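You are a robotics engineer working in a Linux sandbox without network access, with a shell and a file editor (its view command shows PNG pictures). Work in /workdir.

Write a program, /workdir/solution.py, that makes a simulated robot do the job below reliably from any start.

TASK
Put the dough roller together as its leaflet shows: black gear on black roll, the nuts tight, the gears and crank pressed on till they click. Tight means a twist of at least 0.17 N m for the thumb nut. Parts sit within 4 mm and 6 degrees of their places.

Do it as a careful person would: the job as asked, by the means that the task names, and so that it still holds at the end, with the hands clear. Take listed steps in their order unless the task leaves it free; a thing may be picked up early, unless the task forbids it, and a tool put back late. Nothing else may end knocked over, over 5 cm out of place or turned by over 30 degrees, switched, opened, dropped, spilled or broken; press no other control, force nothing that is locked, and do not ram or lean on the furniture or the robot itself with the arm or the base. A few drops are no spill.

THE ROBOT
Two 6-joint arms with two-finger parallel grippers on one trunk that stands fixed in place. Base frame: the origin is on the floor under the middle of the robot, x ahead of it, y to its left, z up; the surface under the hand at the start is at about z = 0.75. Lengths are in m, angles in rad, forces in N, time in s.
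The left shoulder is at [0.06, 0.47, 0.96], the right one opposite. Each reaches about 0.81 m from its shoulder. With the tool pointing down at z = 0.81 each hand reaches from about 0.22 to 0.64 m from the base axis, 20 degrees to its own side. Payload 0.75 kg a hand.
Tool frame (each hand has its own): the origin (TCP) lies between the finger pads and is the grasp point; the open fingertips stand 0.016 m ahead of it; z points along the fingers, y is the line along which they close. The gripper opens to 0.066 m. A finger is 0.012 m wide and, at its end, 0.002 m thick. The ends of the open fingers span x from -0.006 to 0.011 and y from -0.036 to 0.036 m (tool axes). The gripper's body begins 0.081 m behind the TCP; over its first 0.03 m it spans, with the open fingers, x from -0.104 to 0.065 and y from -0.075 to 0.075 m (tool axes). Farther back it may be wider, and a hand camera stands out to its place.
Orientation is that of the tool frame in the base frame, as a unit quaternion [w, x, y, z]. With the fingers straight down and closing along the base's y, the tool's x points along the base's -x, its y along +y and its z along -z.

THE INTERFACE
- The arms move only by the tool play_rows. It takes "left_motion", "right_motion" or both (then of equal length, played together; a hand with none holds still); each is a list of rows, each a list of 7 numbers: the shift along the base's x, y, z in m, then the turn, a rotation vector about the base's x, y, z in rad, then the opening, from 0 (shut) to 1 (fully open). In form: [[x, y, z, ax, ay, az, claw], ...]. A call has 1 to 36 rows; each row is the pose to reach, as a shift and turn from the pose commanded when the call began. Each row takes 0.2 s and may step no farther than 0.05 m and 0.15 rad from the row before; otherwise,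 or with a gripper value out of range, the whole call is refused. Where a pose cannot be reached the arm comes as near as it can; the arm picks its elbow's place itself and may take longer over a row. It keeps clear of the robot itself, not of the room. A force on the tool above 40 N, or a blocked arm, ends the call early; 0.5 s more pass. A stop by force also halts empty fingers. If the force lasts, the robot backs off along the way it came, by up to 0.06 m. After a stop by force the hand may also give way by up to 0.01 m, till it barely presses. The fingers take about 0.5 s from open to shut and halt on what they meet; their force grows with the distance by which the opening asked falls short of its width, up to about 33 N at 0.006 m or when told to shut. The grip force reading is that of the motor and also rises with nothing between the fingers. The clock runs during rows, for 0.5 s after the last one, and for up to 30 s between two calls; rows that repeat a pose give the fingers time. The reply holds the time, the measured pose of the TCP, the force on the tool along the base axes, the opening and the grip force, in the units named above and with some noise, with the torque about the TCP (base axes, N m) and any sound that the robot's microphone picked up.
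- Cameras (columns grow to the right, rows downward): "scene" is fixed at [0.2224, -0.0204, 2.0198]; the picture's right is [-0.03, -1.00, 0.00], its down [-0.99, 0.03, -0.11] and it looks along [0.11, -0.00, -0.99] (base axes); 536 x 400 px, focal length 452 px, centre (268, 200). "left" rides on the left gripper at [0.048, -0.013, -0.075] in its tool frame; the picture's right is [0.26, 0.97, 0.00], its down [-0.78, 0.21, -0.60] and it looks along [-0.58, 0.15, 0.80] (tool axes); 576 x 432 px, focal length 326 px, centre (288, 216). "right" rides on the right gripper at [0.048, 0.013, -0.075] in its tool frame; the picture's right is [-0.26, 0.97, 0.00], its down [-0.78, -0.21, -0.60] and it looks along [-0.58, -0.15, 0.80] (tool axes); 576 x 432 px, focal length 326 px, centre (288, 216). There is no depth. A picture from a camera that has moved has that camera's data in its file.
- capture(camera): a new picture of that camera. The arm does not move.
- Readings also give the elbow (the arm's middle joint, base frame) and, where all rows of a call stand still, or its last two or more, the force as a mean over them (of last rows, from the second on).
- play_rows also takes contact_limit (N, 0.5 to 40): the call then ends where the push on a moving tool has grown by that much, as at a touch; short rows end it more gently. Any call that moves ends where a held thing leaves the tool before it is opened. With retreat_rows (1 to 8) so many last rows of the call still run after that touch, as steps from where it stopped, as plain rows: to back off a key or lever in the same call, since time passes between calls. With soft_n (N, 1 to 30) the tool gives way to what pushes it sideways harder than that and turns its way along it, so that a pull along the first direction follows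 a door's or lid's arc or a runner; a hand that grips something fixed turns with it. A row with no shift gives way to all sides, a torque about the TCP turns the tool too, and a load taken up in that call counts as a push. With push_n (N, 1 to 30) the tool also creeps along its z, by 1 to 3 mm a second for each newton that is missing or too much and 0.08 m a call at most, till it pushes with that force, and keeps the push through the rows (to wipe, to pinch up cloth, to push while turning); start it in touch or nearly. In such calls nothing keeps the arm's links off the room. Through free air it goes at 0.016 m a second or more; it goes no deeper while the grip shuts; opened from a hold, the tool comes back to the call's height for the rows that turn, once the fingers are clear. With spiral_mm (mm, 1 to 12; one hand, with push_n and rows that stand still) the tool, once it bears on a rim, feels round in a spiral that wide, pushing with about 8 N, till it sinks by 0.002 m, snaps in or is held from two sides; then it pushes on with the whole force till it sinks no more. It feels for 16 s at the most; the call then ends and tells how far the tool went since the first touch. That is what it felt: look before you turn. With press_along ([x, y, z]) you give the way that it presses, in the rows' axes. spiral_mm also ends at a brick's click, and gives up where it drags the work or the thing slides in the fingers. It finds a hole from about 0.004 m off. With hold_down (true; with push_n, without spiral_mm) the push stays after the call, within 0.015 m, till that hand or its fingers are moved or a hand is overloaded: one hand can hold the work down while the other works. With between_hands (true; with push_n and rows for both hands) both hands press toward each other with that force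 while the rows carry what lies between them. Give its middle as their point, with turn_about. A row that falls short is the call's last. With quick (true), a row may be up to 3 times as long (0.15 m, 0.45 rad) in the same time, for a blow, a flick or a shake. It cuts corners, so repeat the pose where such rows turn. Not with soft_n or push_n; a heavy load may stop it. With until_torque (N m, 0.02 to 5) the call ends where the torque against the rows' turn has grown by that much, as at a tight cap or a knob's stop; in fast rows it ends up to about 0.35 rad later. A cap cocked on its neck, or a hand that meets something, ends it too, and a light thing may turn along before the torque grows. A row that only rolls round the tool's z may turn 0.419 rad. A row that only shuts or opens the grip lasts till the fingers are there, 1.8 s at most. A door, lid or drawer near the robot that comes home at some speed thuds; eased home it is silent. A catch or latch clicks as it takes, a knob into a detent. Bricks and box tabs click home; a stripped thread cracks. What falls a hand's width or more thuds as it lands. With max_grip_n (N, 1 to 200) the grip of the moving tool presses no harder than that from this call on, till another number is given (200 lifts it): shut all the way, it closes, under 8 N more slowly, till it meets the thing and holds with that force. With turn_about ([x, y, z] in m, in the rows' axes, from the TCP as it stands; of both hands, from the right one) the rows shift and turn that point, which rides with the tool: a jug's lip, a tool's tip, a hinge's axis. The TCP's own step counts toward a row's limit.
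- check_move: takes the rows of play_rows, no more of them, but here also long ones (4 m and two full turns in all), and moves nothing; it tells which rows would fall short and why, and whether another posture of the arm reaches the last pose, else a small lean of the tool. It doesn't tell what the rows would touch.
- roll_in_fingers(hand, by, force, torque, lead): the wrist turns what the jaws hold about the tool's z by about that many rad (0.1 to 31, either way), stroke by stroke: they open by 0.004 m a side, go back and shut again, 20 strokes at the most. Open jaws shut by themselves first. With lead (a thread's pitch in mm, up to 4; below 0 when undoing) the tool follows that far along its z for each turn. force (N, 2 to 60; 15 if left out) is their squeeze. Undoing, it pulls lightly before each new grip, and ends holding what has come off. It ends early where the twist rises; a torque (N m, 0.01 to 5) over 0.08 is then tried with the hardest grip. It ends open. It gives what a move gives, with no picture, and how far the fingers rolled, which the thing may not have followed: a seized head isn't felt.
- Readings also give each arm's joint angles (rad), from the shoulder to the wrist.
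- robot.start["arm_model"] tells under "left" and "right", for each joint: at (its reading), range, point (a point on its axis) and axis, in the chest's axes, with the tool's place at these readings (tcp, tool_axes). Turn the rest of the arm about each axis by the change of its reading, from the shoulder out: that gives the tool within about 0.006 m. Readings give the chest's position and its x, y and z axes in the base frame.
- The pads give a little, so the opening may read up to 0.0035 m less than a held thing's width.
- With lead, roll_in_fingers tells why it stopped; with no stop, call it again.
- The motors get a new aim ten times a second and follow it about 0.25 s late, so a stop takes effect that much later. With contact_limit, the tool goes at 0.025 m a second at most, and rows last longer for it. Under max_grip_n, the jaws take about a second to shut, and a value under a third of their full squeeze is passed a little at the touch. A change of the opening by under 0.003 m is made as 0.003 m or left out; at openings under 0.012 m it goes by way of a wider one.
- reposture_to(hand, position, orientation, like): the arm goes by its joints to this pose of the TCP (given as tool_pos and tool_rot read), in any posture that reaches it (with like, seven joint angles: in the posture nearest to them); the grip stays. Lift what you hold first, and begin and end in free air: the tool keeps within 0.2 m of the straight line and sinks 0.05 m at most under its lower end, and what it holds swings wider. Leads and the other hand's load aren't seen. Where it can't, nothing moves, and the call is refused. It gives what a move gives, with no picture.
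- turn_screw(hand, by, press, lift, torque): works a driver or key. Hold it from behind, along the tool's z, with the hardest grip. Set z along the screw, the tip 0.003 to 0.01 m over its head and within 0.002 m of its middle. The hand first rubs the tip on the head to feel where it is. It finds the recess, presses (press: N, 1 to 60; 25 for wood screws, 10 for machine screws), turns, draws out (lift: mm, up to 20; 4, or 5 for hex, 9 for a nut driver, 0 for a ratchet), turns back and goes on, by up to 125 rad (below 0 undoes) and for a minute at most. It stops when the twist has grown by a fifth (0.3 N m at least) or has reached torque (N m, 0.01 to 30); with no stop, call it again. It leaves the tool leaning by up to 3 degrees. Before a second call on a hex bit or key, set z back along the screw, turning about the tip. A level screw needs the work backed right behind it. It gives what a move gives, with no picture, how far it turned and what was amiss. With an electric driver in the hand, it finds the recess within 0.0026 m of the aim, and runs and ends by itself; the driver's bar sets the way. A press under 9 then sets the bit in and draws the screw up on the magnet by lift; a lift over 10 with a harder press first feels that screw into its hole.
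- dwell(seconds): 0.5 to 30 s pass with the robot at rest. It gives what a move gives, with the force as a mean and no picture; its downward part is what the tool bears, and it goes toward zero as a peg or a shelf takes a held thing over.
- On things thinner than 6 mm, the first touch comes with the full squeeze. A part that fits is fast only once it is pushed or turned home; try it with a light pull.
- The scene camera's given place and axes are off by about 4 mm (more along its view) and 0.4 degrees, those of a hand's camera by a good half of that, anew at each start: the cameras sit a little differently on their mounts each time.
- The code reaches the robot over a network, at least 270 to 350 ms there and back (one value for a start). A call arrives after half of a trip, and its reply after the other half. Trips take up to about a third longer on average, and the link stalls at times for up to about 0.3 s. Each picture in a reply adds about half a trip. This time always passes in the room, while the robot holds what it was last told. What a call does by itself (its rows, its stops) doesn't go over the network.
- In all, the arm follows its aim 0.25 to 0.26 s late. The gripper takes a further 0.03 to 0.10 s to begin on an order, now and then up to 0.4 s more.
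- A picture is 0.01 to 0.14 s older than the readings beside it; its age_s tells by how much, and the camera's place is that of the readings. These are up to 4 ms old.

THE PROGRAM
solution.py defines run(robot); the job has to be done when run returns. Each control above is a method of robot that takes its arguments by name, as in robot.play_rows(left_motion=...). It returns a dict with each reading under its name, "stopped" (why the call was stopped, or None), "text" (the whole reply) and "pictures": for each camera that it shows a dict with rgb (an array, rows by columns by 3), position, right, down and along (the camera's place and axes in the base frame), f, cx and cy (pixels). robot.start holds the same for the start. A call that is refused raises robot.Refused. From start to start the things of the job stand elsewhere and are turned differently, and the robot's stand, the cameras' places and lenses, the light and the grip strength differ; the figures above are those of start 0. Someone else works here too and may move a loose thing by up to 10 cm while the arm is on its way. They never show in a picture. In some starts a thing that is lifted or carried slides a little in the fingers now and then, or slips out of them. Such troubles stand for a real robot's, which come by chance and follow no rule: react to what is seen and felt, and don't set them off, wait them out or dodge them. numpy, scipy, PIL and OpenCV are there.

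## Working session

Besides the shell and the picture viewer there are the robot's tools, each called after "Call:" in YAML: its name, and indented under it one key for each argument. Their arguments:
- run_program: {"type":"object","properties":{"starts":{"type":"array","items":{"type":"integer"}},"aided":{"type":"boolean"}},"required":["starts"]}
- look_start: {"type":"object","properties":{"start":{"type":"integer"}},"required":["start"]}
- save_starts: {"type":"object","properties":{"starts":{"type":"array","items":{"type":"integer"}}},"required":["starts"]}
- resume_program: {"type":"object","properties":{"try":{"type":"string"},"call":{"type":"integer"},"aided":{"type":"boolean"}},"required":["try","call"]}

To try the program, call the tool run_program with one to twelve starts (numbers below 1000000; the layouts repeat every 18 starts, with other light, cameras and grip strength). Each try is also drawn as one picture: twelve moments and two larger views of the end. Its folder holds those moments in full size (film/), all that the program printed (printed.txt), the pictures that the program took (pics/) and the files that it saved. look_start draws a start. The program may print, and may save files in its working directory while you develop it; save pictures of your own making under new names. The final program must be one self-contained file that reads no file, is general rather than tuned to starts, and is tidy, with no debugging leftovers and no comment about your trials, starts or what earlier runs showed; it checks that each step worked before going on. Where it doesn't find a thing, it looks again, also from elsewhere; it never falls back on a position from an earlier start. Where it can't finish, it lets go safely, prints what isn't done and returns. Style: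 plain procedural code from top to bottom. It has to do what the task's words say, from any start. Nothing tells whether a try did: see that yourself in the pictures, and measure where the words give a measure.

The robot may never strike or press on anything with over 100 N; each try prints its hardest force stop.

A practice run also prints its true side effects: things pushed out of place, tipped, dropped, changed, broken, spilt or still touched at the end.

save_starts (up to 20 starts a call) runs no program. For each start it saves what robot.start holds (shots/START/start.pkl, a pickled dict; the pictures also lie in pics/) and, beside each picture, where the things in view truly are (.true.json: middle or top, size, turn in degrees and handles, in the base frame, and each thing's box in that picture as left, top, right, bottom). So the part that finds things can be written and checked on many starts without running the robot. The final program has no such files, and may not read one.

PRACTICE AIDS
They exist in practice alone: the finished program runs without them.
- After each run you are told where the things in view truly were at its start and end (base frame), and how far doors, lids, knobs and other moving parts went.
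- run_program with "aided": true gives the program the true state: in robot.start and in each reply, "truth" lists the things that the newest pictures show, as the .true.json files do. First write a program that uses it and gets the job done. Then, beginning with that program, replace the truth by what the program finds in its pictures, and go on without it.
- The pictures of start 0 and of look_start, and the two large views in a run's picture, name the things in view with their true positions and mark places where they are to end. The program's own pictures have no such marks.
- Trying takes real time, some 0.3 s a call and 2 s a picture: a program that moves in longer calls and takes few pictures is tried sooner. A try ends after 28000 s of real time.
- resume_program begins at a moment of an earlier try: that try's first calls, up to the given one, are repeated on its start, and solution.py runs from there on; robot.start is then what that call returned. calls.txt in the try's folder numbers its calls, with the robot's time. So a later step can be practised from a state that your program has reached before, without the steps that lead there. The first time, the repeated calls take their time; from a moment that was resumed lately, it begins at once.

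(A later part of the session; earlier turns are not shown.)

```bash
cd /workdir; ls; wc -l src/*.py dev/*.py
```

```text
__pycache__
build.sh
dev
list_truth.py
list_truth2.py
pics
runs
shots
solution.py
src
start0
truth.txt
   181 src/10_geom.py
    94 src/20_parts.py
   119 src/30_kinematics.py
   331 src/40_vision.py
    79 src/45_calibration.py
   223 src/50_finding.py
   132 src/55_clearance.py
   182 src/60_moving.py
   172 src/65_survey.py
    81 src/70_grasps.py
   162 src/72_planning.py
   132 src/75_handling.py
    92 src/80_fitting.py
   127 src/85_frame.py
   112 dev/base0.py
    20 dev/c1.py
    53 dev/e1.py
    18 dev/f1.py
    11 dev/f2.py
    33 dev/f3.py
    10 dev/f4.py
    29 dev/f5.py
     8 dev/g1.py
    10 dev/g2.py
    11 dev/g3.py
    24 dev/g4.py
    25 dev/g5.py
    55 dev/hooks.py
    19 dev/j1.py
    13 dev/j2.py
     7 dev/j3.py
    13 dev/j4.py
    27 dev/j5.py
    25 dev/j6.py
    19 dev/j7.py
     8 dev/j8.py
    25 dev/k0.py
    21 dev/k1.py
    42 dev/k2.py
    33 dev/kin.py
    16 dev/leaf.py
    15 dev/lg.py
    42 dev/lib.py
   145 dev/mfit.py
    61 dev/mock.py
    17 dev/mont.py
    31 dev/p0.py
    14 dev/p1.py
    15 dev/p2.py
    21 dev/p3.py
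     9 dev/p4.py
    16 dev/p5.py
    29 dev/p6.py
    26 dev/p7.py
    29 dev/p8.py
    14 dev/plot.py
    10 dev/s1.py
    37 dev/sv.py
    13 dev/t1.py
    20 dev/t2.py
     6 dev/t3.py
    15 dev/t4.py
    26 dev/t5.py
    24 dev/t6.py
    34 dev/t7.py
    35 dev/t8.py
    22 dev/t9.py
    20 dev/x1.py
    22 dev/x2.py
  3562 total
```

```bash
cd /workdir; cat src/10_geom.py src/20_parts.py src/30_kinematics.py
```

```text
import numpy as np
import cv2
from scipy.spatial import cKDTree
from scipy.spatial.transform import Rotation

MM = 0.001
EX, EY, EZ = np.eye(3)


# ---------------------------------------------------------------- poses (4 x 4 matrices)

def turn(vector):
    return cv2.Rodrigues(np.array(vector, float))[0]


def turn_vector(R):
    return Rotation.from_matrix(R).as_rotvec()


def pose(p=(0, 0, 0), R=np.eye(3)):
    T = np.eye(4)
    T[:3, :3], T[:3, 3] = R, p
    return T


def inv(T):
    return pose(-T[:3, :3].T @ T[:3, 3], T[:3, :3].T)


def apply(T, points):
    return np.asarray(points) @ T[:3, :3].T + T[:3, 3]


def shifted(T, shift):
    return pose(T[:3, 3] + shift, T[:3, :3])


def nudged(T, step, about=None):
    """T shifted by step[:3] and turned by step[3:] (base axes) about a point, by default its origin."""
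    about = T[:3, 3] if about is None else about
    R = turn(step[3:])
    return pose(about + step[:3] + R @ (T[:3, 3] - about), R @ T[:3, :3])


def difference(A, B):
    """The step that nudges B into A."""
    return np.r_[A[:3, 3] - B[:3, 3], turn_vector(A[:3, :3] @ B[:3, :3].T)]


def norm(v):
    return np.linalg.norm(v, axis=-1)


def unit(v):
    v = np.asarray(v, float)
    return v / np.maximum(norm(v), 1e-12)[..., None]


# ---------------------------------------------------------------- shapes: unions of convex solids, drawn in mm

def prism(axis, outline, start, end, end_outline=None):
    """A convex outline, given in the two other coordinates, drawn out along an axis."""
    ends = (outline, start), (outline if end_outline is None else end_outline, end)
    return np.array([np.insert(np.array(o, float), axis, level, axis=1) for o, level in ends]) * MM


def box(x0, x1, y0, y1, z0, z1):
    return prism(2, [(x0, y0), (x1, y0), (x1, y1), (x0, y1)], z0, z1)


def circle(radius, centre=(0, 0), sides=24):
    a = (np.arange(sides) + 0.5) * 2 * np.pi / sides
    return np.c_[np.cos(a), np.sin(a)] * radius * (1 + (np.pi / sides) ** 2 / 3) + centre


def rod(axis, radius, start, end, centre=(0, 0), end_radius=None, sides=24):
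    return prism(axis, circle(radius, centre, sides), start, end, circle(end_radius or radius, centre, sides))


def sheet(x0, x1, a, b, thickness):
    """A flat sheet along x whose middle line runs from a to b (y, z)."""
    a, b = np.array(a, float), np.array(b, float)
    n = unit([a[1] - b[1], b[0] - a[0]]) * thickness / 2
    return prism(0, [a - n, b - n, b + n, a + n], x0, x1)


def mirrored(solids, *axes):
    for axis in axes:
        solids = solids + [s * (1 - 2 * np.eye(3)[axis]) for s in solids]
    return solids


def faces_of(solid):
    """Outward planes (normal, offset) of a solid: its sides, then its two ends."""
    A, B = solid
    normals = np.cross(np.roll(A, -1, 0) - A + np.roll(B, -1, 0) - B, B - A)
    ends = [np.cross(E - E.mean(0), np.roll(E, -1, 0) - E.mean(0)).sum(0) for E in solid]
    normals, points = unit(np.vstack([normals * 1e6, np.array(ends) * 1e6])), np.vstack([A, A[0], B[0]])
    normals *= np.sign(np.sum(normals * (points - solid.mean((0, 1))), 1))[:, None]
    return np.c_[normals, np.sum(normals * points, 1)]


def depth_outside(shape, points):
    """About how far points (in the shape's own axes) lie outside it; negative inside."""
    heights = points @ shape['planes'][:, :3].T - shape['planes'][:, 3]
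    return np.maximum.reduceat(heights, shape['starts'], axis=1).min(1)


def make_shape(solids, spacing, holes=(), colours='steel'):
    """Planes, visible edge samples and surface samples of a union of solids.

    holes are (axis, radius, level, centre, facing): round openings that only show as outlines."""
    faces = [faces_of(s) for s in solids]
    colours = [colours] * len(solids) if isinstance(colours, str) else colours
    shape = dict(solids=solids, planes=np.vstack(faces), starts=np.cumsum([0] + [len(f) for f in faces[:-1]]))
    edges, skin = [], []
    for index, (solid, planes) in enumerate(zip(solids, faces)):
        n, corners = solid.shape[1], solid.reshape(-1, 3)
        for i in range(n):
            j = (i + 1) % n
            for a, b, f, g in ((i, j, i, n), (n + i, n + j, i, n + 1), (j, n + j, i, j)):
                length = norm(corners[b] - corners[a]) / (spacing * MM)
                count = int(length + (i * 0.618) % 1)
                for t in (np.arange(count) + 0.5) / max(count, 1):
                    edges.append(np.r_[corners[a] + t * (corners[b] - corners[a]), unit(corners[b] - corners[a]),
                                       planes[f, :3], planes[g, :3], index, a, b, t])
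            skin += [np.r_[p, planes[i, :3], index] for p in spread(corners[[i, j, n + j, n + i]], spacing)]
        for end in (0, 1):
            skin += [np.r_[p, planes[n + end, :3], index] for p in spread(solid[end], spacing)]
    edges, skin = np.array(edges), np.array(skin)
    u = edges[:, 6:9]
    v = np.cross(edges[:, 3:6], u)
    around = [edges[:, :3] + 0.3 * MM * (np.cos(a) * u + np.sin(a) * v) for a in (np.arange(24) + 0.3) * np.pi / 12]
    filled = np.sum([depth_outside(shape, p) < 0 for p in around], 0)
    smooth = np.sum(edges[:, 6:9] * edges[:, 9:12], 1) > 0.85
    keep = np.where(smooth, filled <= 12, (filled != 12) & (filled < 23))
    edges = np.c_[edges, np.where(smooth, 0, np.where(filled < 12, 1, 2))][keep]
    for axis, radius, level, centre, facing in holes:
        rim = rod(axis, radius, level, level, centre, sides=max(10, int(9 * radius / spacing)))[0]
        for p, t in zip(rim, unit(np.roll(rim, -1, 0) - np.roll(rim, 1, 0))):
            edges = np.vstack([edges, np.r_[p, t, np.tile(np.eye(3)[axis] * facing, 2), -1, 0, 0, 0, 1]])
    skin = skin[depth_outside(shape, skin[:, :3] + 0.2 * MM * skin[:, 3:6]) > 0]
    corners = np.vstack([s.reshape(-1, 3) for s in solids])
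    shape.update(edge=edges[:, :3], tangent=edges[:, 3:6], sides=edges[:, 6:12].reshape(-1, 2, 3), kind=edges[:, 16],
                 source=edges[:, 12:16], skin=skin[:, :3], normal=skin[:, 3:6], corners=corners,
                 colour=np.array(colours)[skin[:, 6].astype(int)], middle=(corners.min(0) + corners.max(0)) / 2)
    shape['radius'] = norm(corners - shape['middle']).max()
    return shape


def spread(polygon, spacing):
    """Evenly spread points in a convex polygon."""
    a, b, c = polygon[0], polygon[1:-1], polygon[2:]
    areas = np.cumsum(norm(np.cross(b - a, c - a))) / 2
    count = int(areas[-1] / (1.5 * spacing * MM) ** 2 + (polygon.sum() * 7919) % 1)
    k = np.arange(count) + 0.5
    share = k / max(count, 1) * areas[-1]
    which = np.searchsorted(areas, share)
    before = np.r_[0, areas][which]
    r, s = np.sqrt((k * 0.618034) % 1)[:, None], ((share - before) / (areas[which] - before + 1e-15))[:, None]
    return a + r * ((1 - s) * b[which] + s * c[which] - a)


def hidden(shape, points, eye):
    """Whether the shape stands between each point and the eye (all in the shape's own axes)."""
    normals = shape['planes'][:, :3].T.astype(np.float32)
    rays = (eye - points).astype(np.float32) @ normals
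    room = shape['planes'][:, 3].astype(np.float32) - 0.2 * MM - points.astype(np.float32) @ normals
    t = room / np.where(np.abs(rays) < 1e-9, 1e-9, rays)
    enter = np.maximum.reduceat(np.where(rays < -1e-9, t, 0), shape['starts'], axis=1)
    leave = np.minimum.reduceat(np.where(rays >= -1e-9, t, 1), shape['starts'], axis=1)
    return (np.maximum(enter, 0) < np.minimum(leave, 1)).any(1)


def visible_edges(shape, eye):
    """Indices of the edge samples seen from the eye, and which of them lie on an outline."""
    facing = np.einsum('nkj,nj->nk', shape['sides'], unit(eye - shape['edge'])) > 0
    outline = (facing[:, 0] != facing[:, 1]) & (shape['kind'] < 2)
    index = np.flatnonzero(outline | ((shape['kind'] > 0) & facing.any(1)))
    index = index[~hidden(shape, shape['edge'][index], eye)]
    return index, outline[index]


# ---------------------------------------------------------------- what the things look like
# All parts are drawn in the frame's axes: x along the rolls toward the gears, y toward the idler roll, z up.

TABLE_Z = 0.75
BOARD_Z = 0.758
KINDS = {}
TABLE = dict(near=0.2, right=-0.56, depth=0.8, length=1.2)


def define(name, solids, colours, spacing, holes=(), rests=(EZ,), tilts=(), yaw_step=10, round_about=None, twofold=False):
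    """rests: which way is up when the thing lies still; tilts: by how many degrees it may lean from there."""
    KINDS[name] = dict(make_shape(solids, spacing, holes, colours), name=name, rests=unit(rests), tilts=tilts,
                       yaw_step=yaw_step, round_about=round_about, twofold=twofold, probes={},
                       tint=colours if isinstance(colours, str) else colours[0])


def define_frame():
    teal = [box(-125, 125, -75, 75, 0.5, 11.5), box(116.2, 119.3, -30, 30, 12, 18),
            prism(0, [(-35, 12), (35, 12), (35, 19), (32.4, 26), (-32.4, 26), (-35, 19)], 86.7, 111)]
    teal += mirrored([box(62.2, 78, -55, 55, 12, 66), box(49, 52.6, -50, 50, 12, 16)], 0)
    teal += mirrored([box(-40, 40, 63.4, 67, 12, 15), box(-108, -78, 34, 39, 12, 24)], 1)
    teal += mirrored([prism(0, [(30.2, 66), (55, 66), (55, 92), (31.9, 92), (30.2, 90.3)], 62.2, 78),
                      box(56, 62.2, 40.2, 52.1, 56.4, 86), box(49.3, 56, 43.7, 48.5, 56.4, 60.5),
                      prism(0, [(40.2, 56.4), (43.7, 56.4), (43.7, 85), (41.7, 88), (40.2, 88)], 49.3, 56),
                      prism(0, [(52.1, 56.4), (48.5, 56.4), (48.5, 85), (50.6, 88), (52.1, 88)], 49.3, 56)], 0, 1)
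    studs = mirrored([rod(2, 3, 92, 113.7, (70.1, 44.1), sides=12)], 0, 1)
    define('frame', teal + studs, ['teal'] * len(teal) + ['steel'] * 4, 3.5, yaw_step=4)


def define_parts():
    ring = np.array([(47, -58.8), (47, 58.8), (43.8, 62), (-43.8, 62), (-47, 58.8), (-47, -58.8), (-43.8, -62), (43.8, -62)])
    inner = ring * (45.6 / 47, 60.6 / 62)
    walls = [prism(2, [ring[i - 1], ring[i], inner[i], inner[i - 1]], 1.4, 18) for i in range(8)]
    define('tray', [prism(2, ring, 0, 1.4)] + walls, 'steel', 3, tilts=(8, 16), yaw_step=6, twofold=True)

    lugs = [prism(0, [(-10.1, 13), (10.1, 13), (10.1, 24.7), (8.8, 26), (-8.8, 26), (-10.1, 24.7)], -11.5, 11.5)]
    lugs += mirrored([prism(0, [(21, 13), (29.6, 13), (29.6, 26), (22.3, 26), (21, 24.7)], -11.5, 11.5)], 1)
    define('block', [box(-11.5, 11.5, -29.6, 29.6, 0, 13)] + lugs + mirrored([box(8.6, 11.5, 29.6, 35, 0, 26)], 0, 1),
           'yellow', 1.5, rests=(EZ, EX, -EZ), tilts=(13, 26), twofold=True)

    for name, colour, end in (('drive roll', 'steel', 137.5), ('idler roll', 'black', 109.5)):
        define(name, [rod(0, 15, -56, 56), rod(0, 5, -81.7, end - 1.3), rod(0, 7.3, 84.5, 87), rod(0, 5, end - 1.3, end, end_radius=3.7),
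                      rod(0, 5, -81.7, -83, end_radius=3.7)], [colour] + ['steel'] * 4, 2.5, tilts=(8,), yaw_step=4, round_about=EX)

    define('bar', [box(-8, 8, -55, 55, 0, 8), box(-6, 6, -20, 20, 8, 20)], 'teal', 1.5, rests=(EZ, EX, -EZ), tilts=(10, 20),
           holes=[(2, 3.5, z, (0, y), facing) for y in (-44.1, 44.1) for z, facing in ((0, -1), (8, 1))], yaw_step=7.5, twofold=True)

    define('nut', [rod(2, 11.9, 5, 17, sides=8), rod(2, 8, 0, 5)], 'black', 1, holes=[(2, 3.3, 17, (0, 0), 1), (2, 3.3, 0, (0, 0), -1)],
           rests=(EZ, EX, -EZ), tilts=(20, 40), yaw_step=15, round_about=EZ)

    for colour in ('white', 'black'):
        define(colour + ' gear', [rod(0, 16.8, 0, 12), rod(0, 9, 12, 24)], colour, 1.2, rests=(EZ, EX, -EX), tilts=(20,),
               holes=[(0, 5.2, 24, (0, 0), 1), (0, 5.2, 0, (0, 0), -1)], round_about=EX)

    cover = [box(-15.7, 15.7, -39, 39, 94, 96.5), box(-9, 11, -5.7, 5.7, 96.5, 113), box(13.2, 15.7, -36.5, -23.3, 0, 94),
             box(13.2, 15.7, -8.2, 36.5, 0, 94), box(13.2, 15.7, -23.3, -8.2, 79.5, 94)]
    define('cover', cover + mirrored([box(-15.7, 15.7, 36.5, 39, 0, 94)], 1), 'red', 2.5, rests=(EZ, EX, -EX, EY, -EY), tilts=(12,))

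    define('crank', [rod(0, 9.6, 10.5, 54, (0, -52)), rod(0, 9.9, 0, 20.5), box(5, 9.5, -7, 7, -58, 0)], ['black', 'steel', 'steel'], 1.5,
           holes=[(0, 5.2, 20.5, (0, 0), 1), (0, 5.2, 0, (0, 0), -1)], rests=(EY, -EY), tilts=(12, 24))

    plate = [box(-55, 55, -1.9, 1.9, 0, 28.6)]
    define('guard', plate + [box(-50, 50, -1.9, 1.9, 28.6, 52), box(-50, 50, -1.9, 26, 52, 56)], 'yellow', 2.5,
           rests=((0, -52, 24), EY, -EZ, EZ), tilts=(12, 24))

    slope = [(-25.2, 42.7), (31.3, 72.2)]
    rails = mirrored([prism(0, slope + [(31.3, 86.4), (-25.2, 56.9)], 50.2, 52.7)], 0)
    define('chute', plate + [box(-50, 50, -1.8, 1.8, 28.6, 56.5), prism(0, slope + [(31.3, 75.2), (-25.2, 45.7)], -50.2, 50.2)] + rails,
           'steel', 2.5, rests=((0, -72.2, 29.5), (0, 42.7, 23.4), (0, 29.5, -56.5), EZ), tilts=(12, 24))


def define_surroundings():
    racks = [box(x - 9, x + 9, y0, y1, 8, 31.6) for x in (-46.3, 45.7) for y0, y1 in ((10.7, 32.7), (37.7, 117.7), (122.7, 145.2))]
    racks += [box(x - 5.1, x + 5.1, y0, y1, 8, top) for x in (-97.2, 44.5) for y0, y1, top in
              ((-144.3, -131.5, 33.6), (-131.5, -119.7, 23.5), (-119.7, -69.5, 33.6), (-69.5, -57.7, 23.5), (-57.7, -44.9, 33.6))]
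    define('rack board', [box(-118.6, 118.6, -159, 159, 0, 8)] + racks, 'wood', 4, yaw_step=2)
    cradles = [box(x, x + 12, y, y + 4, 8, 20) for x in (69, 129) for y in (-27, 13)]
    define('gear board', [box(-169.2, 169.2, -164.1, 164.1, 0, 8)] + cradles, 'wood', 5, yaw_step=2)
    define('leaflet', [prism(0, [(0, 0), (175, 0), (151, 264.5)], -211.7, 211.7)], 'white', 8, yaw_step=2)


def define_fingers():
    def section(x0, x1, y0, y1):
        return [(x0, y0), (x1, y0), (x1, y1), (x0, y1)]
    tip, waist, root = section(-1.7, 8.1, 0, 1.64), section(-20.9, 16.9, 5.4, 24.3), section(-32, 28, 6, 30)
    define('finger', [prism(2, waist, -30, 16.6, tip), prism(2, root, -58, -30, waist)], 'black', 1.5)


define_frame()
define_parts()
define_surroundings()
define_fingers()


# ---------------------------------------------------------------- the arms' geometry

LOW = np.array([-3.054, -1.815, 0.196, -3.054, -1.832, -3.054])
HIGH = np.array([3.054, 1.2217, 3.106, 3.054, 2.199, 3.054])
LINKS = np.array([[0, 0, 0], [0.0595, 0, 0.3], [0, 0, 0.2], [0, 0, 0.1], [0, 0, 0.1048], [0, 0, 0.095]])
# Spread of what is calibrated: joint offsets, bending under load, play in the gears, and the tool's seat.
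CALIBRATION_SPREAD = np.r_[[0.03] * 6, 0.003, 0.003, 0.005, 0.02, 0.02, 0.02, [0.005] * 6, [0.0007] * 3, [0.004] * 3]
ARMS = {}


def turns(axis, angles):
    """Turns about one of the coordinate axes, for an array of angles."""
    R = np.zeros(np.shape(angles) + (3, 3))
    i, j = (axis + 1) % 3, (axis + 2) % 3
    R[..., axis, axis] = 1
    R[..., i, i] = R[..., j, j] = np.cos(angles)
    R[..., j, i] = np.sin(angles)
    R[..., i, j] = -R[..., j, i]
    return R


def poses(p, R):
    T = np.zeros(np.broadcast_shapes(np.shape(p)[:-1], np.shape(R)[:-2]) + (4, 4))
    T[..., :3, :3], T[..., :3, 3], T[..., 3, 3] = R, p, 1
    return T


def chain(arm, q):
    """The flange pose and the joints' places and axes, for joint angles of any array shape."""
    p, R, places, axes = np.zeros(q.shape[:-1] + (3,)) + arm['shoulder'], np.eye(3), [], []
    for j, axis in enumerate((2, 1, 1, 2, 1, 2)):
        sign = arm['side'] if axis == 2 else 1
        R = R @ turns(axis, sign * q[..., j])
        places.append(p)
        axes.append(sign * R[..., axis])
        p = p + R @ LINKS[j]
    return poses(p, R), np.stack(places, -2), np.stack(axes, -2)


def gravity_load(arm, q):
    """The torque that the arm's weight puts on each joint."""
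    T, P, A = chain(arm, q)
    masses = ((0.8, 0.35 * P[..., 1, :] + 0.65 * P[..., 2, :]), (0.3, P[..., 2:4, :].mean(-2)), (0.4, P[..., 3:5, :].mean(-2)),
              (0.1, P[..., 4:6, :].mean(-2)), (0.6, T[..., :3, :] @ (-0.01, 0, -0.11, 1)))
    load = np.zeros(q.shape)
    for last, (mass, centre) in enumerate(masses, 1):
        load += (np.arange(6) <= last) * np.sum(A * np.cross(centre[..., None, :] - P, -9.81 * mass * EZ), -1)
    return load


def joint_error(arm, q):
    """True joint angles less their readings."""
    x, load = arm['calibration'], gravity_load(arm, q)
    return x[:6] + x[6:12] * load + x[12:18] * np.tanh(load / 0.05)


def tool_seat(arm):
    return pose(arm['calibration'][18:21], turn(arm['calibration'][21:]))


def tool_pose(arm, q):
    """Where the tool truly is at these joint readings."""
    return chain(arm, q + joint_error(arm, q))[0] @ tool_seat(arm)


def postures(arm, tools):
    """Joint readings for tool poses, with the wrist bent either way: (n, 2, 6); NaN where out of reach."""
    T = np.reshape(tools, (-1, 4, 4)) @ inv(tool_seat(arm))
    wrist = T[:, :3, 3] - 0.1998 * T[:, :3, 2] - arm['shoulder']
    upper, fore, kink = np.hypot(0.0595, 0.3), 0.3, np.arctan2(0.0595, 0.3)
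    cosine = (norm(wrist) ** 2 - upper ** 2 - fore ** 2) / (2 * upper * fore)
    bend = np.arccos(np.clip(cosine, -1, 1))
    yaw = np.arctan2(wrist[:, 1], wrist[:, 0])
    lift = np.arctan2(norm(wrist[:, :2]), wrist[:, 2]) - np.arctan2(fore * np.sin(bend), upper + fore * np.cos(bend)) - kink
    M = np.swapaxes(turns(2, yaw) @ turns(1, lift + bend + kink), 1, 2) @ T[:, :3, :3]
    s = arm['side']
    q = np.stack([np.c_[s * yaw, lift, bend + kink, s * np.arctan2(k * M[:, 1, 2], k * M[:, 0, 2]),
                        k * np.arccos(np.clip(M[:, 2, 2], -1, 1)), s * np.arctan2(k * M[:, 2, 1], -k * M[:, 2, 0])] for k in (1, -1)], 1)
    q = q - joint_error(arm, q - joint_error(arm, q))
    q[(cosine > 0.995)[:, None] | np.any((q < LOW + 0.05) | (q > HIGH - (0.05, 0.012, 0.05, 0.05, 0.05, 0.05)), -1)] = np.nan
    return q


def jacobian(arm, q, point):
    """How a point that rides on the tool shifts and turns with each joint."""
    _, P, A = chain(arm, q)
    return np.c_[np.cross(A, point - P), A].T


def joints_at(arm, q, flange, spreads):
    """Joint readings, which come rounded, sharpened by the reading of the flange's pose."""
    T = chain(arm, q)[0]
    J = jacobian(arm, q, T[:3, 3]) / spreads[1:, None]
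    return q + np.linalg.solve(J.T @ J + np.eye(6) / spreads[0] ** 2, J.T @ (difference(flange, T) / spreads[1:]))


def camera_as_given(picture):
    u, _, v = np.linalg.svd(np.array([picture['right'], picture['down'], picture['along']]).T)
    return pose(picture['position'], u @ v)


def take_readings(reply):
    for hand, arm in ARMS.items():
        w, x, y, z = reply[hand + '_tool_rot']
        flange = pose(reply[hand + '_tool_pos'], Rotation.from_quat([x, y, z, w]).as_matrix())
        q = np.delete(reply[hand + '_joint angles'], 2)
        arm.update(q=joints_at(arm, q, flange, np.array([5e-4] + [5e-5] * 3 + [1e-3] * 3)), width=reply[hand + '_gripper_width'])


def set_up_arms(start):
    for hand, s in (('left', -1), ('right', 1)):
        u, _, v = np.linalg.svd([[-0.2565 * s, -0.7754, -0.577], [0.9665, -0.2055 * s, -0.1533 * s], [0, -0.597, 0.8022]])
        ARMS[hand] = dict(hand=hand, side=s, shoulder=np.array([0.06, -0.47 * s, 0.96]), calibration=np.zeros(24),
                          mount=pose((0.0476, 0.0128 * s, -0.0745), u @ v), held=None, aim=None, claw=1.0, trim=np.zeros((2, 6)))
    take_readings(start)
    for hand, arm in ARMS.items():
        arm['given mount'] = inv(chain(arm, arm['q'])[0]) @ camera_as_given(start['pictures'][hand])
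```

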